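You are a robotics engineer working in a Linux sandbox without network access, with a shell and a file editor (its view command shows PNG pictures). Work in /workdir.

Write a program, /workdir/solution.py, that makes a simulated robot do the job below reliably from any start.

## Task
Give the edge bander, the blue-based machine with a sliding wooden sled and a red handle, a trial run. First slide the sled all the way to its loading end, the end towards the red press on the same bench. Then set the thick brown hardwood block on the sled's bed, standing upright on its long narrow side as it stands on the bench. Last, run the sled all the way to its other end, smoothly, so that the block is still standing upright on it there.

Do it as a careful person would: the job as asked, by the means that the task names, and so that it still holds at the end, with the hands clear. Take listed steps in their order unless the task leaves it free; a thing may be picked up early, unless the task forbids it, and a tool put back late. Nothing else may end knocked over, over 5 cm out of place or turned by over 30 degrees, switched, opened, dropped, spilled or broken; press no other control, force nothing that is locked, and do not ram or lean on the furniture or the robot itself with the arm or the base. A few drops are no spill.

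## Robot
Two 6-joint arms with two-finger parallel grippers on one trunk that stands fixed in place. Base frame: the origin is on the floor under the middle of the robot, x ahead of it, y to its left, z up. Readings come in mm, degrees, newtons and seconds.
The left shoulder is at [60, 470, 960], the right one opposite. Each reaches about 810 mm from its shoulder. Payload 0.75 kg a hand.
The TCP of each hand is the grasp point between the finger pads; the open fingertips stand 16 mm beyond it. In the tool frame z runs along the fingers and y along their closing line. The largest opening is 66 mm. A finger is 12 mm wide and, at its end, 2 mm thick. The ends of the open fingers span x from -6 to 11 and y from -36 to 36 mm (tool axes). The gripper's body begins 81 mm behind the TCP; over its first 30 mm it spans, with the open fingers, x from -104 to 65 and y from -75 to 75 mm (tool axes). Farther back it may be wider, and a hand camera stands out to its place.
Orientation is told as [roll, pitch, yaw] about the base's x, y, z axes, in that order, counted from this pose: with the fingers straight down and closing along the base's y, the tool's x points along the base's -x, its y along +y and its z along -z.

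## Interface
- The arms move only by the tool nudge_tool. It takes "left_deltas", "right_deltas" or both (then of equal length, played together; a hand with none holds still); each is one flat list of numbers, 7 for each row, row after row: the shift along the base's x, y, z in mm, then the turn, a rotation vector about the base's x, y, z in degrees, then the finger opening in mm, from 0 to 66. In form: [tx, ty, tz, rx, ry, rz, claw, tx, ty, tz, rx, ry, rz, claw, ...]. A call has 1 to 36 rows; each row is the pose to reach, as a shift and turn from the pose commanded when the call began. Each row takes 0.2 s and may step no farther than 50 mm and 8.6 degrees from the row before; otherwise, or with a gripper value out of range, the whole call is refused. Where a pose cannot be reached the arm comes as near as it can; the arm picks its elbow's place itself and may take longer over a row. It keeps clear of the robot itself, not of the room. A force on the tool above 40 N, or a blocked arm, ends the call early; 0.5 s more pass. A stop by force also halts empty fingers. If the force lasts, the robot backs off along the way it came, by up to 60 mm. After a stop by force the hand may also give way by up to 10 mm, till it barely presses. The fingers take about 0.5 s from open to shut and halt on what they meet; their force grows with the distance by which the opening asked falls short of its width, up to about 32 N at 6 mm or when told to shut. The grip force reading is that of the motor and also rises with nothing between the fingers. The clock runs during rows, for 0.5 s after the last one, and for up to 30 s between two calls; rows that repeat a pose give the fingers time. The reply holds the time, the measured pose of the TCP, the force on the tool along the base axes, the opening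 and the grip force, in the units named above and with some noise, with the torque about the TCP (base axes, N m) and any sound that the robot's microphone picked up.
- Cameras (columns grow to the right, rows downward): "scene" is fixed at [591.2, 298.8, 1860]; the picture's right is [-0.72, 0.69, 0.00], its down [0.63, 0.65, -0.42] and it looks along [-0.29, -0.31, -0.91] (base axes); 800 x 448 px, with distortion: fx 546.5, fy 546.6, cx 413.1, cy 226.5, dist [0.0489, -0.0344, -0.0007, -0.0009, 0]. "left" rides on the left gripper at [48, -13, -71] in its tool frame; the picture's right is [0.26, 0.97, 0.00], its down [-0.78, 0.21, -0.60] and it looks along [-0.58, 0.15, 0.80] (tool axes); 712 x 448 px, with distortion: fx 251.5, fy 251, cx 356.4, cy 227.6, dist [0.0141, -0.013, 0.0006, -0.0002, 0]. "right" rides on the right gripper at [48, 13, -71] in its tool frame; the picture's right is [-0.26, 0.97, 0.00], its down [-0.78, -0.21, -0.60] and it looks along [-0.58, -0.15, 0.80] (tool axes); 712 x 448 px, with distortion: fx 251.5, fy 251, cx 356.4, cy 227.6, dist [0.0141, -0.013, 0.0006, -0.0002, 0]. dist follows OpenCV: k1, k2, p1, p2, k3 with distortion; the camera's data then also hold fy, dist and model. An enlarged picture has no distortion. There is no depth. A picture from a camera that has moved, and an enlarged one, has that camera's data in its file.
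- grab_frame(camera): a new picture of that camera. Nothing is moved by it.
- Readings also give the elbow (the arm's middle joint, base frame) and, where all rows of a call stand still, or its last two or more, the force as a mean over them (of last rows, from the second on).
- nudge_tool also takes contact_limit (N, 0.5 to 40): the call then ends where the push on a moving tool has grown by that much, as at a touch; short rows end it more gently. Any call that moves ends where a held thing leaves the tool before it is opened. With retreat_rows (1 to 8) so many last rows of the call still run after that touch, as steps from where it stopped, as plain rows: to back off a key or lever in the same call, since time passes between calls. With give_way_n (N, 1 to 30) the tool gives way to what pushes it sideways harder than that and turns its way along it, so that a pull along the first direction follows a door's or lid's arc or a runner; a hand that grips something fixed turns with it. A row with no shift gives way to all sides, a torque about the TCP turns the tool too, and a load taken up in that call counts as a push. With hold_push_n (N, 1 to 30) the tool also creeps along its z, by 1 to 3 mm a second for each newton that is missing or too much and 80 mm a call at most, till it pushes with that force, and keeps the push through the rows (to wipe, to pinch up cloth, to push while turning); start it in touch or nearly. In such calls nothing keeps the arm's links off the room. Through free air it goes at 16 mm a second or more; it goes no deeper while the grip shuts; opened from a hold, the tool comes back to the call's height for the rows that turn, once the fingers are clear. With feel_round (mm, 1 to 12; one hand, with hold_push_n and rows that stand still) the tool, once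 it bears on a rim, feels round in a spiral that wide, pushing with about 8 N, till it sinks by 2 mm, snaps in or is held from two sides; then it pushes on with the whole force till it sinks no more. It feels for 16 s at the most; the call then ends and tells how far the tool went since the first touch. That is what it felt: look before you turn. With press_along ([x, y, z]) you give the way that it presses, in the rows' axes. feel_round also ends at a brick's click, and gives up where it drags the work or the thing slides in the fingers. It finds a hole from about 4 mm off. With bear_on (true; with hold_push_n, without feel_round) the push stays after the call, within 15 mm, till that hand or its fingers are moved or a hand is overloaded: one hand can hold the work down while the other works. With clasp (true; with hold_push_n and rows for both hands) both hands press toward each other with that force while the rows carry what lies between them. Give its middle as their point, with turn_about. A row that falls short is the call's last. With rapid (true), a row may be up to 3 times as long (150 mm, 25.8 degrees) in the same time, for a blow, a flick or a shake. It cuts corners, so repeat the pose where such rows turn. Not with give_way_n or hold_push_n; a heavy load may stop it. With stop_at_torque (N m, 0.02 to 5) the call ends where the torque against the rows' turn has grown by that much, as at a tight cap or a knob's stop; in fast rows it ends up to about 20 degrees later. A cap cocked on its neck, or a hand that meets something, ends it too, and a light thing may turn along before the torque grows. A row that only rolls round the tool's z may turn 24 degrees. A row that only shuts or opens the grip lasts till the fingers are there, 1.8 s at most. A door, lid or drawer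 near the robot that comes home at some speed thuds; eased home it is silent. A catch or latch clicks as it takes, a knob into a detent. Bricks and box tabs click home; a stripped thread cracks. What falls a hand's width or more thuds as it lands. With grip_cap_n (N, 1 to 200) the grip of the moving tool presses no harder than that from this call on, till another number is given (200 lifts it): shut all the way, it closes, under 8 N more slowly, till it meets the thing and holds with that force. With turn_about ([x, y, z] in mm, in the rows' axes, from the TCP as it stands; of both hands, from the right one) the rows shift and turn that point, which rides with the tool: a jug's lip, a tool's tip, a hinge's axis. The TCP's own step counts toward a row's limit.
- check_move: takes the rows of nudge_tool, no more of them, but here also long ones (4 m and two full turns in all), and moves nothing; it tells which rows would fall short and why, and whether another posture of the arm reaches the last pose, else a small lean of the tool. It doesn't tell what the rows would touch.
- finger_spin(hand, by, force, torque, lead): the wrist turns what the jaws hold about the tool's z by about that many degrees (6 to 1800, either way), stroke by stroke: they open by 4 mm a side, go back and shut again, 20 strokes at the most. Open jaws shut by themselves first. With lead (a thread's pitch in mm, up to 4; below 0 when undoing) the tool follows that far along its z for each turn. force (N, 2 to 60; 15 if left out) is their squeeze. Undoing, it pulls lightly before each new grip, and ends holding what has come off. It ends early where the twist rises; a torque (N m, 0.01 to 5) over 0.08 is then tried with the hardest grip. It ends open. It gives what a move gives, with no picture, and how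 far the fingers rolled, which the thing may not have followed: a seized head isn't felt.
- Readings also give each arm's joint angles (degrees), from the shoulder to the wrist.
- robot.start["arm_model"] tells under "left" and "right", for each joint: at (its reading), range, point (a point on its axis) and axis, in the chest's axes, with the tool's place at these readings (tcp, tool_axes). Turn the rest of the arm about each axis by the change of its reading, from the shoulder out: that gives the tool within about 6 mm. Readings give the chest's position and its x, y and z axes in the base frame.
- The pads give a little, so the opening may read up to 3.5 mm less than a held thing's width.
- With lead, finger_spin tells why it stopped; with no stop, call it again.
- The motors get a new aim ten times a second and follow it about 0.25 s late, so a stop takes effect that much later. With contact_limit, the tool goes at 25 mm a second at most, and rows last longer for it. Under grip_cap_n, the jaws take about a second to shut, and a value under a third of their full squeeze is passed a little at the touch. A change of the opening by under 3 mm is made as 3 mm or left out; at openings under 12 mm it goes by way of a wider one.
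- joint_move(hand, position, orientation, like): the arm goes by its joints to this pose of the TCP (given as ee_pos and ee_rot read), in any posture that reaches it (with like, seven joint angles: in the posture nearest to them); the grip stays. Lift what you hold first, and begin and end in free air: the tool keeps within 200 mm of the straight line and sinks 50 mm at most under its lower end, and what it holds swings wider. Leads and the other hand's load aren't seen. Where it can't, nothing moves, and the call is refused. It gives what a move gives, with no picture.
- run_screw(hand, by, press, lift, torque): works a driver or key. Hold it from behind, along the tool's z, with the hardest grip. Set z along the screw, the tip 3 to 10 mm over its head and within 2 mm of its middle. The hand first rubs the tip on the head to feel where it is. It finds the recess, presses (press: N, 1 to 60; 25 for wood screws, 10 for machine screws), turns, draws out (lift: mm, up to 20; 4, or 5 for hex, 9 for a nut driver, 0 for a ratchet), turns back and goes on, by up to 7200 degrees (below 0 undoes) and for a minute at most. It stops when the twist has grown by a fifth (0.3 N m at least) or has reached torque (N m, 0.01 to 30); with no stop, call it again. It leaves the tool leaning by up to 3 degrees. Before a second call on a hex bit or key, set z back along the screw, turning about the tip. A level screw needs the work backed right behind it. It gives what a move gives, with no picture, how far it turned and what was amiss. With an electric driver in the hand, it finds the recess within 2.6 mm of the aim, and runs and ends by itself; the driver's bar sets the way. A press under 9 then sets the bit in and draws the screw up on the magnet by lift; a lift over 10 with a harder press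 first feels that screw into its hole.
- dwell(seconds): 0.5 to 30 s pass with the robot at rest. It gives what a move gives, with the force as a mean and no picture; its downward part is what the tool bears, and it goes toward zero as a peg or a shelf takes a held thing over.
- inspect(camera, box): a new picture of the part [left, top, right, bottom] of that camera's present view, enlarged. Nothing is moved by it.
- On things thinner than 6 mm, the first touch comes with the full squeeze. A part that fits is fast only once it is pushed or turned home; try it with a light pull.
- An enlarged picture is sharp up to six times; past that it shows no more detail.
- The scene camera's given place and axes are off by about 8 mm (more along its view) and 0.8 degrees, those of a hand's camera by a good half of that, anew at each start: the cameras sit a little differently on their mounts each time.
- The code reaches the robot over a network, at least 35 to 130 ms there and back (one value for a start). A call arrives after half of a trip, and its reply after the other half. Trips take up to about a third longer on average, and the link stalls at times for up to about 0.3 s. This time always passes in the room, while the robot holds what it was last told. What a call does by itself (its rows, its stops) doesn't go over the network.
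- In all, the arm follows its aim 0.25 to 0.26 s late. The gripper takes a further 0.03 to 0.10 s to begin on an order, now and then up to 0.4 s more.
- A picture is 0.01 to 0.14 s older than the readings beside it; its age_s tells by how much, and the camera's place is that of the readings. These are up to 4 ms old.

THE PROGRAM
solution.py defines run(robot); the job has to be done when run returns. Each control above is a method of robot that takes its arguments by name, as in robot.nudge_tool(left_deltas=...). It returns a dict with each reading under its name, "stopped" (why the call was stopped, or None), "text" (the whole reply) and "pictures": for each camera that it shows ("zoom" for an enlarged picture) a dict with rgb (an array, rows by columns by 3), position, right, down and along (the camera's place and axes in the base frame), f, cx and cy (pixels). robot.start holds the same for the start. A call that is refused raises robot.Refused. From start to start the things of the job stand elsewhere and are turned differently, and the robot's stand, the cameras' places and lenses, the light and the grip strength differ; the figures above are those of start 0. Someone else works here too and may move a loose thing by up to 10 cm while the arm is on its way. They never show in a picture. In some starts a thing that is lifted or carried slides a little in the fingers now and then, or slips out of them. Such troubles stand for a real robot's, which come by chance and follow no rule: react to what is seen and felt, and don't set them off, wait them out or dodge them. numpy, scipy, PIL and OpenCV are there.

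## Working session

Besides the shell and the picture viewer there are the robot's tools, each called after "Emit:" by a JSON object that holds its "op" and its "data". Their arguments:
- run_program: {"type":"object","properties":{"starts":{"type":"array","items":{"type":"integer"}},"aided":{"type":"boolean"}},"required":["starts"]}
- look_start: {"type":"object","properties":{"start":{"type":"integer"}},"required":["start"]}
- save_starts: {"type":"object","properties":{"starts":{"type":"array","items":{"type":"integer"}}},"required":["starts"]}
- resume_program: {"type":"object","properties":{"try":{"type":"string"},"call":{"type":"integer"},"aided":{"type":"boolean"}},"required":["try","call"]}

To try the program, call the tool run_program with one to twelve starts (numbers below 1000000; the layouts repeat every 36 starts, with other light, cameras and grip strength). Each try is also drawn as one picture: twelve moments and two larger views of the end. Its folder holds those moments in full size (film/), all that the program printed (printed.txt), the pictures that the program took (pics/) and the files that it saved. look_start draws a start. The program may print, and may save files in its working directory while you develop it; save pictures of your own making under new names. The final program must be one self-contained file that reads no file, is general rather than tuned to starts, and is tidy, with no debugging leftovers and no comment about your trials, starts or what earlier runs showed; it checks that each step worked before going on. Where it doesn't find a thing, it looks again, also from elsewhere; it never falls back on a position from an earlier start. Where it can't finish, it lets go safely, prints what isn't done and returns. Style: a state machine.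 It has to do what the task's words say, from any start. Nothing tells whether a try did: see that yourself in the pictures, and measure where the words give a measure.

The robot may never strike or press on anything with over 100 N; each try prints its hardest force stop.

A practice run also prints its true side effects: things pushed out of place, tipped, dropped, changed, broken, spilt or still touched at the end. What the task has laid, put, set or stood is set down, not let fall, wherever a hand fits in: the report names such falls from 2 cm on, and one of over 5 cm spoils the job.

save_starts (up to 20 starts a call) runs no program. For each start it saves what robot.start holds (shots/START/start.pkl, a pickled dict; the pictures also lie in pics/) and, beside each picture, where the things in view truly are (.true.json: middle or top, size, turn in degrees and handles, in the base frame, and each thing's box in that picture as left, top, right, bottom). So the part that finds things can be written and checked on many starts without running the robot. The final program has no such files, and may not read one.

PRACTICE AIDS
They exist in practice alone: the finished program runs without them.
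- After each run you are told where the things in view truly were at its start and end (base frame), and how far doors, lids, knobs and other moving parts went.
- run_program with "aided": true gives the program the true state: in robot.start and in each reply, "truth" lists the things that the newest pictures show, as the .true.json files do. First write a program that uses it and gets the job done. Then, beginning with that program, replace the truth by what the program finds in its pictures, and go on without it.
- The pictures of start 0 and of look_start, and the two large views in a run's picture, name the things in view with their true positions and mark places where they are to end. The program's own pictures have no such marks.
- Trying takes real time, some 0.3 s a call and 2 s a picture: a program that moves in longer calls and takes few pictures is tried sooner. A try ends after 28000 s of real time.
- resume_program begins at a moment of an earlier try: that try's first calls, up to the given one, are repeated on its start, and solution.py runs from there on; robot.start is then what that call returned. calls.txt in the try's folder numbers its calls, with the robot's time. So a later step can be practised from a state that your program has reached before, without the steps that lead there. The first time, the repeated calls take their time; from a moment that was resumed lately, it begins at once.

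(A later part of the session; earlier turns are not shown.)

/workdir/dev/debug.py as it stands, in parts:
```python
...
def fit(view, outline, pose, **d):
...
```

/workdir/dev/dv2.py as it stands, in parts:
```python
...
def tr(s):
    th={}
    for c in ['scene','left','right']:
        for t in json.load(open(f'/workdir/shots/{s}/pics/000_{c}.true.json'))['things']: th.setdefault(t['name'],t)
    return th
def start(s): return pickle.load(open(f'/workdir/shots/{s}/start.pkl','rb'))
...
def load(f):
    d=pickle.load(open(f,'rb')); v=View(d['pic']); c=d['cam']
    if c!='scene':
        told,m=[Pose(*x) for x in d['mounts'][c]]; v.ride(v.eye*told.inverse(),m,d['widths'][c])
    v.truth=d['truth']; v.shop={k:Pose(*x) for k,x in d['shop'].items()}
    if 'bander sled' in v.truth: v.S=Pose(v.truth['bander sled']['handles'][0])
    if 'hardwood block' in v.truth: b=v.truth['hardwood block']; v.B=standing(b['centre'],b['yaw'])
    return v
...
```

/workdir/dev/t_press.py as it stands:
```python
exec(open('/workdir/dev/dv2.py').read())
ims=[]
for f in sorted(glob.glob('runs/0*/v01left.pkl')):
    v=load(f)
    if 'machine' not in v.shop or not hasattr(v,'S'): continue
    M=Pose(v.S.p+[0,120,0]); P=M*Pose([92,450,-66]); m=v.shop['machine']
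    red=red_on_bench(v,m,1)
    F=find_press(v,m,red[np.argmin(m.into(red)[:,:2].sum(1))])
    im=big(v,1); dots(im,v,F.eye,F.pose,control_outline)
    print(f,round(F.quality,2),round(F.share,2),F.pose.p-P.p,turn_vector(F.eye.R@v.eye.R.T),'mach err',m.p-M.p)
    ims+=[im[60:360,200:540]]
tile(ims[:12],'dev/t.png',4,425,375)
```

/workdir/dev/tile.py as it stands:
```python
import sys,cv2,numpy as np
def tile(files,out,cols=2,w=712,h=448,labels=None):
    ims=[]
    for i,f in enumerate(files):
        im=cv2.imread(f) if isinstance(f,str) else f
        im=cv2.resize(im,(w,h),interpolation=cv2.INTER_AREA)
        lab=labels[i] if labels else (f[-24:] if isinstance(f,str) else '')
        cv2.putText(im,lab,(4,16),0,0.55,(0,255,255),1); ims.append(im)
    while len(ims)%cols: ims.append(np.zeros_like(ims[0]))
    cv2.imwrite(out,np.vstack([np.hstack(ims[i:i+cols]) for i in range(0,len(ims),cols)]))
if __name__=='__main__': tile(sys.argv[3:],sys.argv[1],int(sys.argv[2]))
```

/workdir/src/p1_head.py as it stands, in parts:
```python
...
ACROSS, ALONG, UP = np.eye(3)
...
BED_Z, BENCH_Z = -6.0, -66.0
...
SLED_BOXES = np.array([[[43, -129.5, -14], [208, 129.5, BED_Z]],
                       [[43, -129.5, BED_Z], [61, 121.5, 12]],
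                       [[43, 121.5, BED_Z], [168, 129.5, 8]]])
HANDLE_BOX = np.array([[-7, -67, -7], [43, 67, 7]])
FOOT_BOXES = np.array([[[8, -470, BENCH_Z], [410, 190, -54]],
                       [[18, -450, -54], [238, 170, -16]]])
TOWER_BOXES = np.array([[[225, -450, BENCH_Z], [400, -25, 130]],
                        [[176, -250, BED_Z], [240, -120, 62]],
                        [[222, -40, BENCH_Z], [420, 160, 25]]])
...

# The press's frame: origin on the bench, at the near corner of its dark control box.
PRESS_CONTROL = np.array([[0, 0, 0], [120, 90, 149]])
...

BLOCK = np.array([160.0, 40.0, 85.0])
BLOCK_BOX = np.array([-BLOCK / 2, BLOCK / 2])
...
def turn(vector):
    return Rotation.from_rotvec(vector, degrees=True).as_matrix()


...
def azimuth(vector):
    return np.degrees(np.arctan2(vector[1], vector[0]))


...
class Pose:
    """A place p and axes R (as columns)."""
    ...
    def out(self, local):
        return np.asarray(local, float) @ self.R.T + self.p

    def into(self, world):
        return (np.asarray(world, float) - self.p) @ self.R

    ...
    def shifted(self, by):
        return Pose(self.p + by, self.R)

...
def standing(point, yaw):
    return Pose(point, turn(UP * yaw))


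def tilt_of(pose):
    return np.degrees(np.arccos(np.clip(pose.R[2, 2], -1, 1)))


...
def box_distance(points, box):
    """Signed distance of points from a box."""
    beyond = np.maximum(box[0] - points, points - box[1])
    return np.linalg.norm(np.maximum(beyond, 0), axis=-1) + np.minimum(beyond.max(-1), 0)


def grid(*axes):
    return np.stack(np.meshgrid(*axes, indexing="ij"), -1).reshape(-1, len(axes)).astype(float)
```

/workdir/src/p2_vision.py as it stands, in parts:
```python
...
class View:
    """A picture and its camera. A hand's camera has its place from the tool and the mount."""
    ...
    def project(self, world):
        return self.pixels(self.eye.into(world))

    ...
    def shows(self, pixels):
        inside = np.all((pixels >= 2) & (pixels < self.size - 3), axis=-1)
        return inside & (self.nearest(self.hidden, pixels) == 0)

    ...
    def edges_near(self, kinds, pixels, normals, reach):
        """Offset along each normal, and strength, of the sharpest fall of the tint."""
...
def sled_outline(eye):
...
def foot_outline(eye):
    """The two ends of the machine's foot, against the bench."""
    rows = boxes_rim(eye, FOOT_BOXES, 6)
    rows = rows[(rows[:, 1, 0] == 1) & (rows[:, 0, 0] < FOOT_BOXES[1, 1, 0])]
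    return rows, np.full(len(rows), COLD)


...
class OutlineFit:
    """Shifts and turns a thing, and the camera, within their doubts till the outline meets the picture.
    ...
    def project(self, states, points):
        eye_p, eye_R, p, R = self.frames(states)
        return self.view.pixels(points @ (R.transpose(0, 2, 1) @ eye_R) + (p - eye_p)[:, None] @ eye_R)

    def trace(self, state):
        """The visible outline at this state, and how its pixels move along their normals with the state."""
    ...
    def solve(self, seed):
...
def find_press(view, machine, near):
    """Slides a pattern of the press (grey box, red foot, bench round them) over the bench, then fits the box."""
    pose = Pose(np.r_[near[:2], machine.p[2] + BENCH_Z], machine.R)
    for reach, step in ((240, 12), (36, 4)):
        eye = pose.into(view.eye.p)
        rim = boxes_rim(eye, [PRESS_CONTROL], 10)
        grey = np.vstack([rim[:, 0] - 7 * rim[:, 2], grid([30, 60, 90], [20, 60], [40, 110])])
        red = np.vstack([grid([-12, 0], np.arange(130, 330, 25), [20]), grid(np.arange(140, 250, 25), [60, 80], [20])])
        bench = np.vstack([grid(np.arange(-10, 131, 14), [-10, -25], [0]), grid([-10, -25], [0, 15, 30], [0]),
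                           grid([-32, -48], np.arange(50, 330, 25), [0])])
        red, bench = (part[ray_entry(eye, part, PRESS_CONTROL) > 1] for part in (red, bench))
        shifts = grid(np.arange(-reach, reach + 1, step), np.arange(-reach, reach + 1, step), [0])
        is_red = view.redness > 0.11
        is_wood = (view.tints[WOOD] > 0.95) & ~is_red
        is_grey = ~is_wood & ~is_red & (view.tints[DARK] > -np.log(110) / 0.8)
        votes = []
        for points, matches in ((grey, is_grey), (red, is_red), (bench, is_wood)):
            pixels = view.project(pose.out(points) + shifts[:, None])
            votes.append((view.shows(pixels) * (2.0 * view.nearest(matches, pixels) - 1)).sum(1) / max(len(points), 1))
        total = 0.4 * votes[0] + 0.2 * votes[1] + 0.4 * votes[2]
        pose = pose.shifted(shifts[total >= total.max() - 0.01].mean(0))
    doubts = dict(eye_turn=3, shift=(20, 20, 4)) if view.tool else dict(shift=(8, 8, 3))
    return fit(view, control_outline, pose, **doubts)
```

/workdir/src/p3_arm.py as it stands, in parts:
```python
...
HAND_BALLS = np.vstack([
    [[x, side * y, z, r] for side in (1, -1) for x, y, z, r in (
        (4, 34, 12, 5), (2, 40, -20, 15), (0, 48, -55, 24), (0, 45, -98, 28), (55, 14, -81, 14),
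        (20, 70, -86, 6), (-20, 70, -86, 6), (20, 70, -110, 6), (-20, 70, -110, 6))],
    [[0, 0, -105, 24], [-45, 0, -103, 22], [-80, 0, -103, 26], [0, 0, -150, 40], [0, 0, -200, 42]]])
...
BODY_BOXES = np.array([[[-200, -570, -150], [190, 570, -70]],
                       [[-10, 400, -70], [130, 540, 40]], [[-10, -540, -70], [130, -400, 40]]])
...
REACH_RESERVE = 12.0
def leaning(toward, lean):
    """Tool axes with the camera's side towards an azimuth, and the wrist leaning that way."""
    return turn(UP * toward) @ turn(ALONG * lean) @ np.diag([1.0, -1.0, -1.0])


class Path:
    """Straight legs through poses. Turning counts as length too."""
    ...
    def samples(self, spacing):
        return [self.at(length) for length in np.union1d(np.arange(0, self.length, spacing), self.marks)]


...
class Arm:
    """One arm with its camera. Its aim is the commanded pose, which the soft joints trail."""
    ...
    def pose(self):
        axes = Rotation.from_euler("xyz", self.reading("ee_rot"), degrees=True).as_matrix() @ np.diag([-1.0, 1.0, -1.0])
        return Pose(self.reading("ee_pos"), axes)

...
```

View /workdir/dev/t.png

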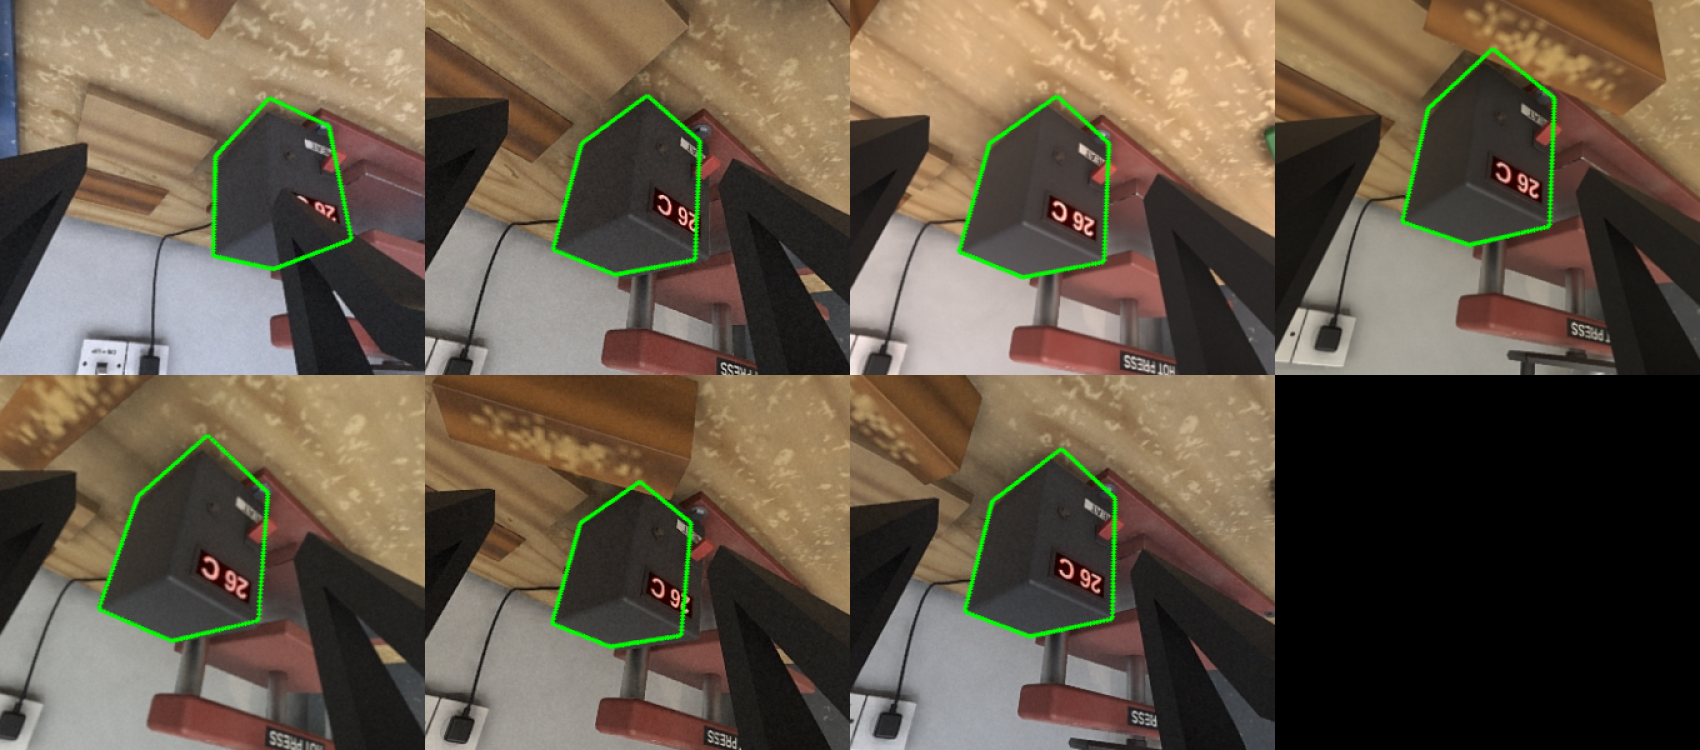

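```bash
cd /workdir; export OMP_NUM_THREADS=1; cat > dev/cal9.py <<'E'
exec(open('/workdir/dev/dv2.py').read())
from scipy.optimize import minimize
V=[]
for f in sorted(glob.glob('runs/00[78]*/v01left.pkl')):
    v=load(f); M=Pose(v.S.p+[0,120,0]); P=M*Pose([92,450,-66]); V.append((v,P))
for z0 in (0,10,15,20,25,30):
  for (dx,dy) in ((120,90),(120,100),(110,90)):
    PRESS_CONTROL=np.array([[0,0,z0],[dx,dy,149]])
    q=[];e=[]
    for v,P in V:
        F=fit(v,control_outline,P,eye_turn=3,shift=(8,8,4)); q.append(F.quality); e.append(F.pose.p-P.p)
    print(z0,dx,dy,np.round(np.mean(q),2),np.mean(e,0),np.std(e,0))
E
python dev/cal9.py
```

```text
0 120 90 0.5 [-0.7  0.9  0.8] [7.4 3.6 2.1]
0 120 100 0.58 [10.8  3.6 -3. ] [4.8 3.  1.3]
0 110 90 0.52 [-6.7 -4.5  2.4] [8.6 5.8 1.8]
10 120 90 0.62 [-1.7  0.5  0.7] [5.5 2.2 1.2]
10 120 100 0.78 [ 9.5 -0.2 -2.8] [2.3 2.2 2.2]
10 110 90 0.59 [-2.4 -0.9  1.5] [8.  2.8 2.2]
15 120 90 0.64 [-2.5 -4.6  0.2] [3.9 2.2 1.5]
15 120 100 0.73 [ 5.  -5.2 -1.4] [2.1 1.9 2.3]
15 110 90 0.67 [-6.  -4.1  2. ] [4.2 2.6 1.9]
20 120 90 0.67 [-3.2 -9.4  1. ] [3.2 2.2 1.9]
20 120 100 0.71 [-0.3 -9.3 -0.4] [2.4 2.3 2. ]
20 110 90 0.7 [-7.5 -9.4  3. ] [2.9 2.7 1.8]
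25 120 90 0.62 [ -4.8 -10.6   0.6] [1.9 5.8 1.8]
25 120 100 0.63 [ -4.9 -12.   -0.8] [2.3 2.5 1.5]
25 110 90 0.73 [-10.5 -13.9   4.1] [2.8 2.9 1.6]
30 120 90 0.5 [-9.5 -8.4  1.5] [3.7 3.4 1.9]
30 120 100 0.56 [ -7.1 -11.   -1.4] [5.3 3.2 1.4]
30 110 90 0.64 [-14.5 -15.4   3.9] [1.7 4.2 1.9]
```

```bash
cd /workdir; export OMP_NUM_THREADS=1; cat > dev/cal9.py <<'E'
exec(open('/workdir/dev/dv2.py').read())
V=[]
for f in sorted(glob.glob('runs/00[78]*/v01left.pkl')):
    v=load(f); M=Pose(v.S.p+[0,120,0]); P=M*Pose([92,450,-66]); V.append((v,P,dict(eye_turn=3,eye_shift=3)))
for s in range(36):
    r=start(s); T=tr(s); v=View(r['pictures']['scene']); S=Pose(T['bander sled']['handles'][0]); M=S.shifted([0,120,0]); P=M*Pose([92,450,-66])
    px=v.project(P.out(grid(*PRESS_CONTROL.T)))
    if not v.shows(px).all(): continue
    def both(eye):
        a,ka=sled_outline(eye); b,kb=foot_outline(eye-[0,120,0]); b=b.copy(); b[:,0]+=[0,120,0]
        return np.concatenate([a,b]),np.r_[ka,kb]
    F=fit(v,both,S,eye_shift=8,eye_turn=.8)
    if F.quality>.7: v.eye=F.eye; V.append((v,P,dict(eye_turn=.15,eye_shift=1)))
print(len(V))
PRESS_CONTROL=np.array([[4,0,12],[124,100,149.]])
for it in range(5):
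    A=[];b=[];qs=[]
    for v,P,d in V:
        F=fit(v,control_outline,P,**d); qs.append(F.quality)
        if F.quality<.45: continue
        w=copy(v); w.eye=F.eye
        O=OutlineFit(w,control_outline,P,**d); pts,kinds,at,n,sl,_=O.trace(np.zeros(6))
        off,st=w.edges_near(kinds,at,n,4); ok=(st>.3)&(abs(off)<3)
        J=[]
        for side in (0,1):
            for ax in range(3):
                t=(pts[:,ax]-PRESS_CONTROL[0,ax])/(PRESS_CONTROL[1,ax]-PRESS_CONTROL[0,ax]); t=t if side else 1-t
                J.append(((w.project(P.out(pts+t[:,None]*np.eye(3)[ax]))-at)*n).sum(1))
        J=np.array(J).T[ok]; S_=sl[ok]; o=off[ok]
        W=np.eye(len(o))-S_@np.linalg.solve(S_.T@S_+5*np.eye(6),S_.T)
        A.append(J.T@W@J); b.append(J.T@W@o)
    d=np.linalg.solve(sum(A)+np.eye(6)*.5,sum(b)); PRESS_CONTROL=PRESS_CONTROL+d.reshape(2,3)
    print(PRESS_CONTROL.ravel(),np.round(qs,2)*100)
E
python dev/cal9.py
```

```text
16
[  3.6  -1.7  14.2 122.   95.8 150.1] [87. 74. 80. 79. 79. 68. 79. 69. 40. 69. 48. 70. 70. 56. 45. 57.]
[  3.   -3.3  17.1 120.6  92.5 151.3] [87. 74. 80. 80. 79. 67. 78. 70. 68. 77. 62. 71. 80. 68. 66. 58.]
[  2.7  -4.2  18.3 120.1  91.4 152. ] [88. 74. 80. 79. 79. 69. 78. 84. 72. 79. 63. 83. 89. 73. 71. 71.]
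[  2.6  -4.8  19.  119.7  90.7 152.5] [88. 73. 80. 79. 79. 68. 78. 84. 72. 78. 63. 83. 89. 73. 71. 71.]
[  2.4  -5.3  19.4 119.5  90.1 152.9] [88. 73. 80. 79. 80. 68. 78. 84. 72. 77. 63. 83. 89. 73. 71. 71.]
```

```bash
cd /workdir; export OMP_NUM_THREADS=1; python - <<'E'
f='src/p1_head.py'; s=open(f).read()
a=s.index("# The press's frame"); b=s.index("BLOCK = np.array")
s=s[:a]+'''# The press's frame: origin on the bench, under the near corner of its dark control box.
PRESS_CONTROL = np.array([[0, 0, 20], [118, 95, 153]])
PRESS_BOXES = np.array([PRESS_CONTROL, [[-22, 53, 0], [258, 505, 20]], [[-20, 55, 45], [0, 85, 85]],
                        [[13, 125, 0], [223, 465, 165]], [[58, 105, 0], [178, 505, 340]]])

'''+s[b:]
open(f,'w').write(s)
f='src/p2_vision.py'; s=open(f).read()
s=s.replace("""grid([-12, 0], np.arange(130, 330, 25), [20]), grid(np.arange(140, 250, 25), [60, 80], [20])""","""grid([-14, -2], np.arange(135, 335, 25), [20]), grid(np.arange(140, 250, 25), [65, 85], [20])""")
s=s.replace("""grid(np.arange(-10, 131, 14), [-10, -25], [0]), grid([-10, -25], [0, 15, 30], [0]),
                           grid([-32, -48], np.arange(50, 330, 25), [0])""","""grid(np.arange(-10, 131, 14), [-5, -20], [0]), grid([-10, -25], [5, 20, 35], [0]),
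                           grid([-34, -50], np.arange(55, 335, 25), [0])""")
s=s.replace("dict(eye_turn=3, shift=(20, 20, 4))","dict(eye_turn=3, shift=(15, 15, 8))")
open(f,'w').write(s)
E
grep -n PRESS_FOOT src/*.py; sed -i 's/Pose(\[92,450,-66\])/Pose([94,445,-66])/' dev/t_press.py; grep -n "92" dev/t_plan.py; cat dev/t_plan.py; python dev/t_press.py
```

```text
4:    a=Arm(None,'left',dict(r)); w=Workshop(a.chest); w.machine=w.sled=Pose(H+[0,120,0]); w.press=Pose(H+[92,570,-66]); w.block=standing(B['centre'],B['yaw'])
from dv2 import *
for s in map(int,sys.argv[1:]):
    r=start(s); th=tr(s); H=np.array(th['bander sled']['handles'][0]); B=th['hardwood block']
    a=Arm(None,'left',dict(r)); w=Workshop(a.chest); w.machine=w.sled=Pose(H+[0,120,0]); w.press=Pose(H+[92,570,-66]); w.block=standing(B['centre'],B['yaw'])
    t=time.time(); T=w.transfers(a,BED_PLACES,BED_Z,range(10,70,5))
    o=f"{s:2d} H{H[:2]} B{w.machine.into(w.block.p)[:2]} yaw {B['yaw']%180:.0f} n={len(T)} {time.time()-t:.1f}s"
    def d(x):
        ang=w.arm_room(a,[a.pose,approach(x.block,x.grip)[0]],a.angles)[1]
        if ang is None: return ' ?'
        room,q=w.arm_room(a,approach(x.block,x.grip),ang)
        return f" a={azimuth(x.block.R[:,0])%360:.0f} lean {180-tilt_of(x.grip):.0f} tgt {w.machine.into(x.target.p)[:2]} via {len(x.carry)-2} room {room:.0f} q {q}"
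    if T: o+=d(T[0])
    else:
        T=w.transfers(a,REGRIP_PLACES,BENCH_Z,range(0,50,10)); o+=' STAGE'+(d(T[0]) if T else ' NONE')
        w.block=w.place(REGRIP_PLACES[0],BENCH_Z); T=w.transfers(a,BED_PLACES,BED_Z,range(10,70,5)); o+='\n      then'+(d(T[0]) if T else ' NONE')
    print(o)
runs/007_start10/v01left.pkl 0.88 0.79 [ -8.2  -1.  -10.4] [ 4.  -1.7 -1.2] mach err [ 11.4 -12.2  -4.7]
runs/008_start1/v01left.pkl 0.74 1.0 [ 6.3 -4.5  5.8] [-1.9  0.3  1.3] mach err [16.  -9.3  3.1]
runs/008_start11/v01left.pkl 0.81 1.0 [ 4.6 -5.1  3.6] [-1.1 -0.3  0.8] mach err [-13.3  -2.   -4.8]
runs/008_start19/v01left.pkl 0.78 1.0 [ 2.5  0.2 -3.7] [ 1.4 -3.4 -1.5] mach err [-2.4 10.7  7.5]
runs/008_start23/v01left.pkl 0.78 1.0 [ 4.2  1.1 -2.4] [-3.2 -3.1  2.7] mach err [  8.8  24.1 -11.8]
runs/008_start26/v01left.pkl 0.67 0.95 [ 3.5 -0.3 -1.6] [-2.3 -3.   2.6] mach err [ -2.2 -14.1  -8.5]
runs/008_start8/v01left.pkl 0.76 1.0 [-0.3 -4.4 -3.1] [ 1.1 -2.2  1. ] mach err [-7.7 -0.2 -9.7]
```

View /workdir/dev/t.png

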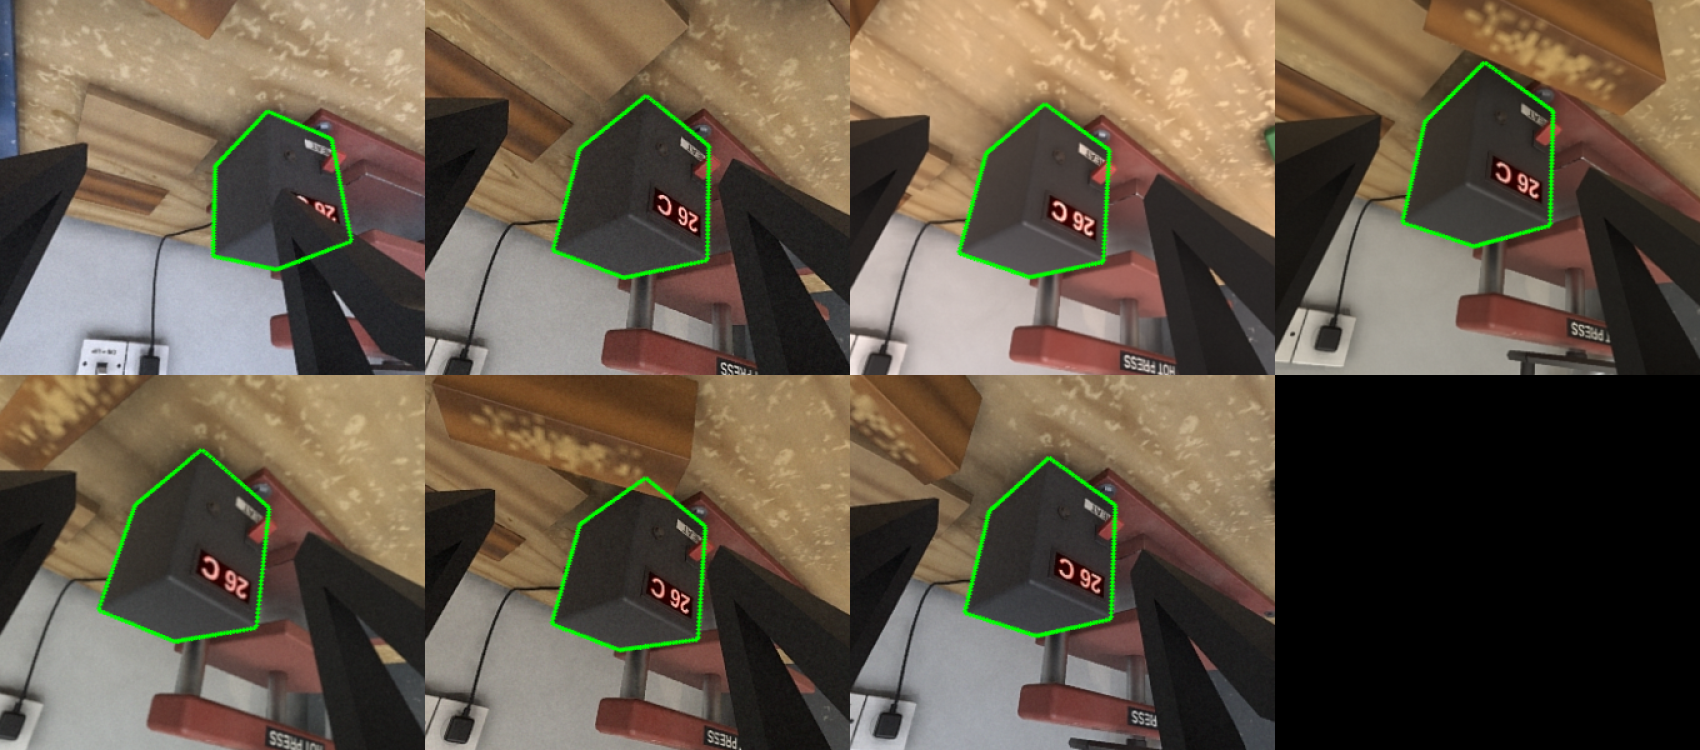

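```bash
cd /workdir; export OMP_NUM_THREADS=1; python - <<'E'
exec(open('/workdir/dev/dv2.py').read())
import collections
D=collections.defaultdict(list)
for s in range(36):
    T=tr(s); M=np.array(T['bander sled']['handles'][0])+[0,120,0]
    for n,t in T.items():
        if 'centre' in t: D[n].append((np.array(t['centre'])-M,t.get('size')))
for n,l in D.items():
    a=np.array([x[0] for x in l]); print(n,len(l),l[0][1],a.min(0),a.max(0))
E
for d in runs/00[78]*; do echo $d $(grep -o "TRUE block [^]]*] yaw [-0-9.]* tilt [0-9]*" $d/printed.txt | uniq | cut -c12- | head -4); done
```

```text
bander sled 36 None [ 104. -117.   -7.] [ 104. -116.   -7.]
hardwood block 36 [160.0, 40.0, 85.0] [-77. 186. -24.] [123. 440. -24.]
glue roller 30 None [ 208. -152.   20.] [ 208. -152.   20.]
glue roller arm 30 None [ 230. -152.   51.] [ 230. -152.   51.]
bander heater switch 26 None [ 230. -308.   39.] [ 230. -308.   39.]
glue heat dial 24 None [ 230. -385.   34.] [ 230. -385.   34.]
plywood core 14 [160.0, 110.0, 18.0] [ 71. 296. -57.] [247. 340. -57.]
teak moulding piece 16 [35.0, 110.0, 28.0] [  -8. -610.  -52.] [  -8. -610.  -52.]
disc sander start button 1 None [  103. -1057.    10.] [  103. -1057.    10.]
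press heater switch 2 None [ 80. 515.  -1.] [ 80. 515.  -1.]
runs/007_start10 [372.0, 240.0, 892.0] yaw -96.0 tilt 0 [494.0, 4.0, 989.0] yaw -91.0 tilt 4 [493.0, -4.0, 990.0] yaw -90.0 tilt 2 [492.0, -5.0, 953.0] yaw -90.0 tilt 0
runs/008_start1 [320.0, 386.0, 892.0] yaw 96.0 tilt 0 [506.0, -13.0, 991.0] yaw 91.0 tilt 2 [495.0, -2.0, 986.0] yaw 90.0 tilt 1 [494.0, 1.0, 953.0] yaw 90.0 tilt 0
runs/008_start11 [495.0, 227.0, 892.0] yaw 24.0 tilt 0 [397.0, 174.0, 892.0] yaw 66.0 tilt 0 [553.0, 11.0, 1002.0] yaw -82.0 tilt 5 [546.0, 7.0, 982.0] yaw -82.0 tilt 1
runs/008_start19 [456.0, 380.0, 892.0] yaw -75.0 tilt 0
runs/008_start23 [526.0, 327.0, 892.0] yaw 170.0 tilt 0 [550.0, 8.0, 1005.0] yaw 104.0 tilt 3 [541.0, 8.0, 985.0] yaw 98.0 tilt 1 [546.0, 8.0, 953.0] yaw 97.0 tilt 0
runs/008_start26 [507.0, 290.0, 892.0] yaw -61.0 tilt 0
runs/008_start8 [479.0, 227.0, 892.0] yaw 69.0 tilt 0 [496.0, -35.0, 995.0] yaw -80.0 tilt 3 [495.0, -41.0, 979.0] yaw -83.0 tilt 0 [496.0, -42.0, 953.0] yaw -83.0 tilt 0
```

```bash
cd /workdir; export OMP_NUM_THREADS=1; cat > dev/ortho.py <<'E'
exec(open('/workdir/dev/dv2.py').read())
ims=[]
for s in map(int,sys.argv[1:]):
    r=start(s); T=tr(s); v=View(r['pictures']['scene']); S=Pose(T['bander sled']['handles'][0]); M=S.shifted([0,120,0])
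    F=fit(v,sled_outline,S,eye_shift=8,eye_turn=.8); v.eye=F.eye
    xs,ys=np.arange(400,-250,-2.),np.arange(700,-100,-2.)
    px=v.project(M.out(grid(xs,ys,[-66]))).reshape(len(xs),len(ys),2).astype(np.float32)
    im=cv2.remap(v.rgb[:,:,::-1],px,None,cv2.INTER_LINEAR).copy()
    for x in range(-200,400,100): cv2.putText(im,str(x),(0,(400-x)//2+4),0,.35,(0,255,255)); cv2.line(im,(28,(400-x)//2),(400,(400-x)//2),(0,255,255))
    for y in range(0,700,100): cv2.putText(im,str(y),((700-y)//2-10,320),0,.35,(0,255,255)); cv2.line(im,((700-y)//2,0),((700-y)//2,305),(0,255,255))
    ims.append(im)
tile(ims,'dev/t.png',4,400,325,labels=sys.argv[1:])
E
python dev/ortho.py 0 1 2 3 4 5 6 7 12 19 25 26
```

```text
(no output)
```

View /workdir/dev/t.png

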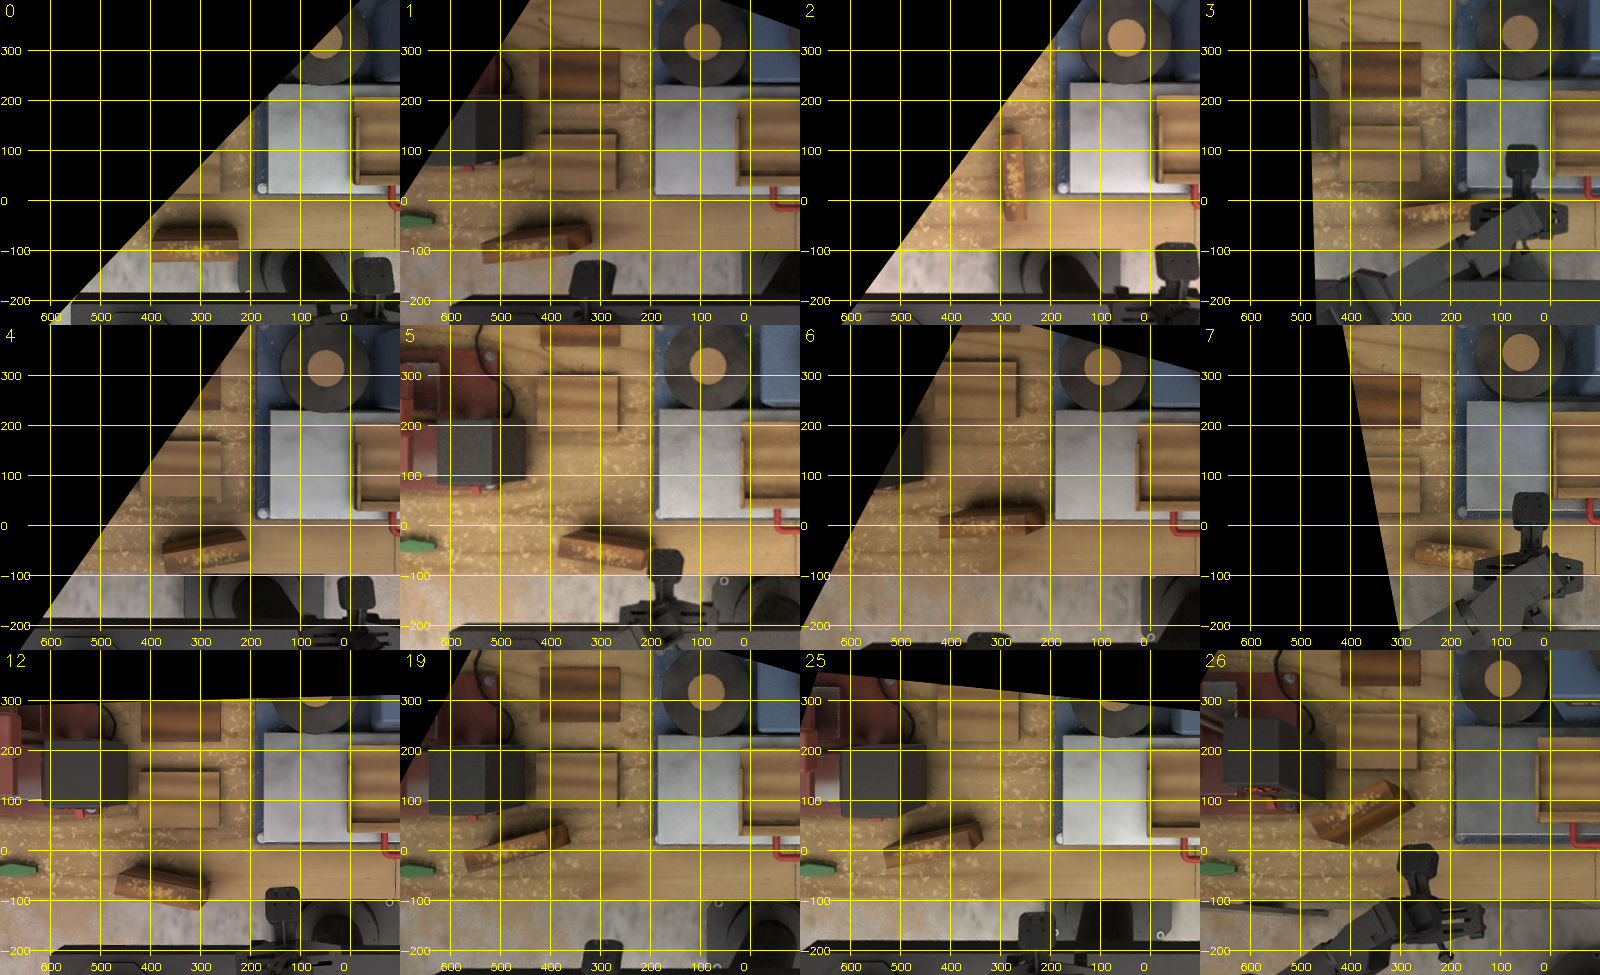

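```bash
cd /workdir; export OMP_NUM_THREADS=1; cp -r src /tmp/src_v1; cat > src/p4_plan.py <<'E'

# ---------------------------------------------------------------- planning

LOW_GAP, HIGH_GAP = 34.0, 40.0
BLOCK_ROOM = 8.0
BLOCK_POINTS = grid(np.linspace(-1, 1, 7), (-1, 1), (-1, 0, 1)) * BLOCK / 2
# Places in the machine's frame, as (x, y, yaw of the block's end that the wrist leans to).
BED_PLACES = ((104, 10, 90), (100, 22, 90), (106, 20, 98))
REGRIP_PLACES = ((-15, 285, 90), (-15, 285, 270))
# Spots beside the machine where the carried block may turn and rise.
GATES = ((20, 290), (-25, 220), (-45, 180), (60, 190))

# block: where it stands; grip: the tool in its frame; carry: its poses in the air; target: where it is set.
Transfer = namedtuple("Transfer", "block grip carry target")


def grip_on_block(offset, depth, lean):
    return Pose([offset, 0, BLOCK[2] / 2 - depth], leaning(0, lean))


def approach(block, grip):
    """The tool's poses for a first look, a last look and the grasp."""
    grasp = block * grip
    overview = block * Pose([55, 0, 165], leaning(0, 15))
    return overview, grasp.shifted(block.R[:, 0] * 30 + UP * 62), grasp


def swept(stops, points):
    """Points that ride with a pose, all along its way through the stops."""
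    poses = Path(stops).samples(20)
    return points @ np.array([pose.R.T for pose in poses]) + np.array([pose.p for pose in poses])[:, None]


class Workshop:
    """Where things are known to be, and clear ways among them."""

    def __init__(self, chest):
        self.chest = chest
        self.machine = self.sled = self.press = self.block = None

    def obstacles(self):
        things = ((self.chest, BODY_BOXES), (self.machine, [*FOOT_BOXES, *TOWER_BOXES]),
                  (self.sled, [*SLED_BOXES, HANDLE_BOX]), (self.press, PRESS_BOXES))
        return [(pose, np.array(boxes)) for pose, boxes in things if pose]

    def distances(self, points, with_block=False):
        """Of each point from the nearest thing, leaving out the bench."""
        obstacles = self.obstacles() + [(self.block, [BLOCK_BOX])] * bool(with_block and self.block)
        least = np.full(points.shape[:-1], np.inf)
        for pose, boxes in obstacles:
            local = pose.into(points)
            for box in boxes:
                least = np.minimum(least, box_distance(local, box))
        return least

    def arm_room(self, arm, stops, angles, with_block=False):
        """The arm's least distance from anything on its way through the stops, and its last angles."""
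        balls = []
        for pose in Path(stops).samples(30)[1:]:
            angles = arm.joints.solve(pose, angles)
            if angles is None:
                return -np.inf, None
            balls.append(arm.joints.balls(angles))
        balls = np.concatenate(balls)
        over_bench = balls[:, 2] - self.machine.p[2] - BENCH_Z if self.machine else np.inf
        return (np.minimum(over_bench, self.distances(balls[:, :3], with_block)) - balls[:, 3]).min(), angles

    def route(self, arm, goal):
        """The stops of a clear way for the empty hand, straight or over the top; None if there is none."""
        here, best, most = arm.pose, None, 5.0
        ways = [[goal]]
        for rise in (0, 60, 120):
            height = max(here.p[2], goal.p[2]) + rise
            first, second = (pose.shifted(UP * (height - pose.p[2])) for pose in (here, goal))
            middle = Pose((first.p + second.p) / 2, leaning(180, 10))
            ways += [[first, second, goal], [first, middle, second, goal]]
        for way in ways:
            room = self.arm_room(arm, [here] + way, arm.angles, with_block=True)[0]
            if room > most + 3 * bool(best):
                best, most = way, room
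            if most > 35:
                break
        return best

    def places(self, spots, floor):
        return [self.machine * standing([x, y, floor + BLOCK[2] / 2], yaw) for x, y, yaw in spots]

    def carries(self, block, target):
        """Ways for the block through the air, turning where there is room and as the wrist can."""
        low = block.p[2] + LOW_GAP
        high = max(low, target.p[2] + (HIGH_GAP if target.p[2] > low else LOW_GAP))
        halfway = turn(UP * np.mean([azimuth(pose.R[:, 0]) % 360 for pose in (block, target)]))
        for gate in (block.p, target.p, *(self.machine.out([*spot, 0]) for spot in GATES)):
            for height in (low, high)[high - low < 10:]:
                first, over = np.r_[block.p[:2], height], np.r_[gate[:2], height]
                ending = [Pose(over, target.R), Pose([*gate[:2], high], target.R), Pose([*target.p[:2], high], target.R)]
                yield [Pose(first, block.R), Pose((first + over) / 2, halfway), *ending]
                yield [Pose(first, block.R), Pose(over, block.R), Pose(over, halfway), *ending]

    def options(self, arm, block, target, grips):
        """Transfers to one target, each with its cost and the least room that it leaves the hand."""
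        def reached(grip):
            stops = (*approach(block, grip), target.shifted(UP * HIGH_GAP) * grip)
            return min(map(arm.joints.reserve, stops)) > REACH_RESERVE

        def hand_room(stops, in_frames):
            balls = np.array([frame.out(HAND_BALLS[:, :3]) for frame in in_frames])
            room = self.distances(swept(stops, balls.reshape(-1, 3))).min(0)
            return (room.reshape(len(balls), -1) - HAND_BALLS[:, 3]).min(1)

        grips = list(filter(reached, grips))
        picking = [hand_room(approach(block, grip), [Pose([0, 0, 0])])[0] for grip in grips]
        for carry in self.carries(block, target) if grips else ():
            load = self.distances(swept(carry, BLOCK_POINTS)).min()
            if load < min(BLOCK_ROOM, self.distances(carry[0].out(BLOCK_POINTS)).min() - 1):
                continue
            fall = np.mean([pose.p[2] for pose in Path(carry).samples(20)]) - block.p[2]
            for grip, hand in zip(grips, np.minimum(picking, hand_room([block, *carry, target], grips))):
                effort = 0.3 * (180 - tilt_of(grip)) + 0.3 * abs(grip.p[0]) + 0.02 * Path(carry).length + 0.2 * fall
                yield effort - min(hand, 40) - min(load, 22), hand, Transfer(block, grip, carry, target)

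    def transfers(self, arm, targets, grips, margin):
        """Clear ways to take the block with one of the grips and set it on one of the targets, the best first."""
        options = [(cost + 3 * rank, way) for end, (rank, target) in product((0, 180), enumerate(targets))
                   for cost, hand, way in self.options(arm, self.block * standing([0, 0, 0], end), target, grips)
                   if hand >= margin]
        for _, way in sorted(options, key=lambda option: option[0])[:60]:
            stops = approach(way.block, way.grip)
            arrival = [Pose(stops[0].p, leaning(180, 10)), stops[0]]
            work = [*stops, *(pose * way.grip for pose in (*way.carry, way.target))]
            angles = self.arm_room(arm, [arm.pose, *arrival], arm.angles)[1]
            if angles is not None and self.arm_room(arm, work, angles)[0] >= margin - 2:
                yield way, arrival + work[1:]

    def plans(self, arm):
        """Straight to the bed where the hand has room for the lean that this needs, else to a free spot first."""
        for margin in (18, 8):
            grips = [grip_on_block(15, 24, lean) for lean in range(10, 70, 5)]
            yield from self.transfers(arm, self.places(BED_PLACES, BED_Z), grips, margin)
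            spots = self.places(REGRIP_PLACES, BENCH_Z)
            if np.linalg.norm(spots[0].p - self.block.p) > 20 or abs(spots[0].R[:, 0] @ self.block.R[:, 0]) < 0.95:
                grips = [grip_on_block(*kind) for kind in product((15, 35), (24, 14), range(0, 70, 12))]
                yield from self.transfers(arm, spots, grips, margin)
E
cat > dev/t_plan.py <<'E'
from dv2 import *
def setup(s):
    r=start(s); th=tr(s); H=np.array(th['bander sled']['handles'][0]); B=th['hardwood block']
    a=Arm(None,'left',dict(r)); w=Workshop(a.chest); w.machine=w.sled=Pose(H+[0,120,0]); w.press=Pose(H+[94,565,-66]); w.block=standing(B['centre'],B['yaw'])
    return a,w
def d(a,w,x):
    if x is None: return 'NONE'
    x,stops=x
    ang=w.arm_room(a,[a.pose,*stops[:2]],a.angles)[1]
    room,q=w.arm_room(a,stops[1:],ang)
    return f" a={azimuth(x.block.R[:,0])%360:.0f} lean {180-tilt_of(x.grip):.0f} g{x.grip.p[[0,2]]} tgt {w.machine.into(x.target.p)[:2]} gate {w.machine.into(x.carry[-3].p)} n{len(x.carry)} room {room:.0f}"
if __name__=='__main__':
  for s in map(int,sys.argv[1:]):
    a,w=setup(s); t=time.time(); x=next(w.plans(a),None)
    print(f"{s:2d} H{w.machine.p[:2]} B{w.machine.into(w.block.p)[:2]} yaw {azimuth(w.block.R[:,0])%180:.0f} {time.time()-t:.1f}s",d(a,w,x))
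    if x and x[0].target.p[2]<900:
        w.block=x[0].target; print('      then',d(a,w,next(w.plans(a),None)))
E
cd dev; (python t_plan.py $(seq 0 2 35) > /tmp/a.txt & python t_plan.py $(seq 1 2 35) > /tmp/b.txt; wait); cat /tmp/a.txt /tmp/b.txt
```

```text
Traceback (most recent call last):
  File "/workdir/dev/t_plan.py", line 14, in <module>
    a,w=setup(s); t=time.time(); x=next(w.plans(a),None)
                                   ~~~~^^^^^^^^^^^^^^^^^
  File "<string>", line 807, in plans
  File "<string>", line 793, in transfers
  File "<string>", line 781, in options
  File "<string>", line 762, in carries
TypeError: slice indices must be integers or None or have an __index__ method
Traceback (most recent call last):
  File "/workdir/dev/t_plan.py", line 14, in <module>
    a,w=setup(s); t=time.time(); x=next(w.plans(a),None)
                                   ~~~~^^^^^^^^^^^^^^^^^
  File "<string>", line 807, in plans
  File "<string>", line 793, in transfers
  File "<string>", line 781, in options
  File "<string>", line 762, in carries
TypeError: slice indices must be integers or None or have an __index__ method
```

```bash
cd /workdir; export OMP_NUM_THREADS=1; sed -i 's/for height in (low, high)\[high - low < 10:\]:/for height in (low, high) if high > low + 10 else (high,):/' src/p4_plan.py
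cd dev; (python t_plan.py $(seq 0 2 35) > /tmp/a.txt & python t_plan.py $(seq 1 2 35) > /tmp/b.txt; wait); cat /tmp/a.txt /tmp/b.txt
```

```text
 0 H[392.  40.] B[-77. 307.] yaw 91 3.4s  a=91 lean 25 g[15.  18.5] tgt [104.  10.] gate [-45. 180.  10.] n6 room 26
 2 H[392. -60.] B[ 55. 278.] yaw 4 1.1s  a=184 lean 50 g[15.  18.5] tgt [104.  10.] gate [ 20. 290.  10.] n5 room 28
 4 H[392. -60.] B[-43. 294.] yaw 100 2.4s  a=100 lean 50 g[15.  18.5] tgt [104.  10.] gate [-45. 180.  10.] n6 room 28
 6 H[442. -10.] B[ 16. 290.] yaw 92 2.0s  a=92 lean 45 g[15.  18.5] tgt [106.  20.] gate [ 16. 290.  10.] n6 room 27
 8 H[392. -60.] B[ 87. 287.] yaw 69 2.2s  a=249 lean 40 g[15.  18.5] tgt [106.  20.] gate [ 87. 287.  10.] n6 room 25
10 H[392. -10.] B[-20. 250.] yaw 84 2.5s  a=84 lean 35 g[15.  18.5] tgt [104.  10.] gate [-45. 180.  10.] n6 room 27
12 H[392. -10.] B[-67. 361.] yaw 79 2.9s  a=79 lean 35 g[15.  18.5] tgt [104.  10.] gate [-45. 180.  10.] n5 room 27
14 H[442. -60.] B[-37. 211.] yaw 50 1.1s  a=50 lean 60 g[15.  18.5] tgt [106.  20.] gate [-45. 180.  10.] n5 room 26
16 H[392.  40.] B[-39. 347.] yaw 76 3.3s  a=76 lean 25 g[15.  18.5] tgt [104.  10.] gate [-45. 180.  10.] n5 room 27
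18 H[392. -60.] B[ 44. 306.] yaw 84 2.5s  a=264 lean 40 g[15.  18.5] tgt [106.  20.] gate [ 20. 290.  10.] n5 room 28
20 H[342. -60.] B[  3. 364.] yaw 126 3.6s  a=126 lean 35 g[15.  18.5] tgt [104.  10.] gate [ 20. 290.  10.] n5 room 27
22 H[392. -10.] B[  4. 322.] yaw 109 3.1s  a=109 lean 35 g[15.  18.5] tgt [104.  10.] gate [ 20. 290.  10.] n6 room 27
24 H[392. -10.] B[123. 288.] yaw 58 1.7s  a=238 lean 35 g[15.  18.5] tgt [104.  10.] gate [123. 288.  10.] n6 room 28
26 H[442. -60.] B[ 65. 350.] yaw 119 1.2s  a=119 lean 0 g[15.  28.5] tgt [-15. 285.] gate [-15.  285.   10.5] n5 room 20
      then  a=90 lean 60 g[15.  18.5] tgt [106.  20.] gate [-45.  180.   10.5] n6 room 26
28 H[392.  40.] B[ 31. 259.] yaw 151 2.7s  a=151 lean 25 g[15.  18.5] tgt [104.  10.] gate [104.   10.   76.5] n5 room 27
30 H[342. -60.] B[ 98. 276.] yaw 138 1.6s  a=138 lean 35 g[15.  18.5] tgt [104.  10.] gate [ 98. 276.  10.] n6 room 27
32 H[342. -60.] B[  9. 344.] yaw 34 3.5s  a=214 lean 35 g[15.  18.5] tgt [104.  10.] gate [ 20. 290.  10.] n5 room 27
34 H[392. -60.] B[ 13. 266.] yaw 32 2.5s  a=32 lean 50 g[15.  18.5] tgt [104.  10.] gate [-45. 180.  10.] n5 room 28
 1 H[392. -10.] B[-72. 396.] yaw 96 4.3s  a=96 lean 35 g[15.  18.5] tgt [104.  10.] gate [-45. 180.  10.] n6 room 27
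 3 H[342. -60.] B[-31. 228.] yaw 97 3.2s  a=97 lean 35 g[15.  18.5] tgt [104.  10.] gate [-45. 180.  10.] n6 room 27
 5 H[392. -10.] B[-41. 270.] yaw 81 2.8s  a=81 lean 35 g[15.  18.5] tgt [104.  10.] gate [-45. 180.  10.] n6 room 27
 7 H[392. -10.] B[-67. 186.] yaw 83 2.9s  a=83 lean 35 g[15.  18.5] tgt [104.  10.] gate [-45. 180.  10.] n6 room 27
 9 H[442. -10.] B[-31. 226.] yaw 72 2.4s  a=72 lean 55 g[15.  18.5] tgt [104.  10.] gate [-45. 180.  10.] n5 room 29
11 H[442. -10.] B[ 53. 237.] yaw 24 2.4s  a=204 lean 0 g[15.  28.5] tgt [-15. 285.] gate [-15.  285.   10.5] n5 room 25
      then  a=90 lean 55 g[15.  18.5] tgt [104.  10.] gate [-45.  180.   10.5] n6 room 29
13 H[442. -10.] B[-29. 288.] yaw 70 2.3s  a=70 lean 50 g[15.  18.5] tgt [100.  22.] gate [-45. 180.  10.] n5 room 28
15 H[342. -60.] B[ 83. 343.] yaw 65 4.0s  a=245 lean 35 g[15.  18.5] tgt [104.  10.] gate [ 20. 290.  10.] n5 room 27
17 H[392.  40.] B[ 20. 358.] yaw 86 3.5s  a=266 lean 25 g[15.  18.5] tgt [104.  10.] gate [ 20. 290.  10.] n5 room 27
19 H[442. -60.] B[ 14. 440.] yaw 105 1.3s  a=285 lean 60 g[15.  18.5] tgt [106.  20.] gate [106.   20.   76.5] n5 room 26
21 H[442. -10.] B[-16. 367.] yaw 121 2.6s  a=121 lean 55 g[15.  18.5] tgt [104.  10.] gate [ 20. 290.  10.] n6 room 29
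23 H[442. -10.] B[ 84. 337.] yaw 170 1.0s  a=170 lean 55 g[15.  18.5] tgt [104.  10.] gate [104.   10.   76.5] n5 room 29
25 H[ 392. -110.] B[ 21. 415.] yaw 102 4.9s  a=282 lean 12 g[35.  18.5] tgt [-15. 285.] gate [-15.  285.   10.5] n5 room 42
      then  a=90 lean 55 g[15.  18.5] tgt [106.  20.] gate [-45.  180.   10.5] n6 room 29
27 H[442. -60.] B[ 42. 243.] yaw 177 0.7s  a=177 lean 60 g[15.  18.5] tgt [106.  20.] gate [106.   20.   76.5] n5 room 26
29 H[392. -10.] B[-29. 407.] yaw 26 4.5s  a=206 lean 35 g[15.  18.5] tgt [104.  10.] gate [ 20. 290.  10.] n5 room 27
31 H[392.  40.] B[ 54. 258.] yaw 166 1.7s  a=166 lean 25 g[15.  18.5] tgt [104.  10.] gate [ 20. 290.  10.] n5 room 27
33 H[392. -60.] B[-37. 282.] yaw 155 2.6s  a=155 lean 50 g[15.  18.5] tgt [104.  10.] gate [104.   10.   76.5] n5 room 28
35 H[392. -10.] B[-27. 337.] yaw 63 2.7s  a=63 lean 35 g[15.  18.5] tgt [104.  10.] gate [-45. 180.  10.] n5 room 27
```

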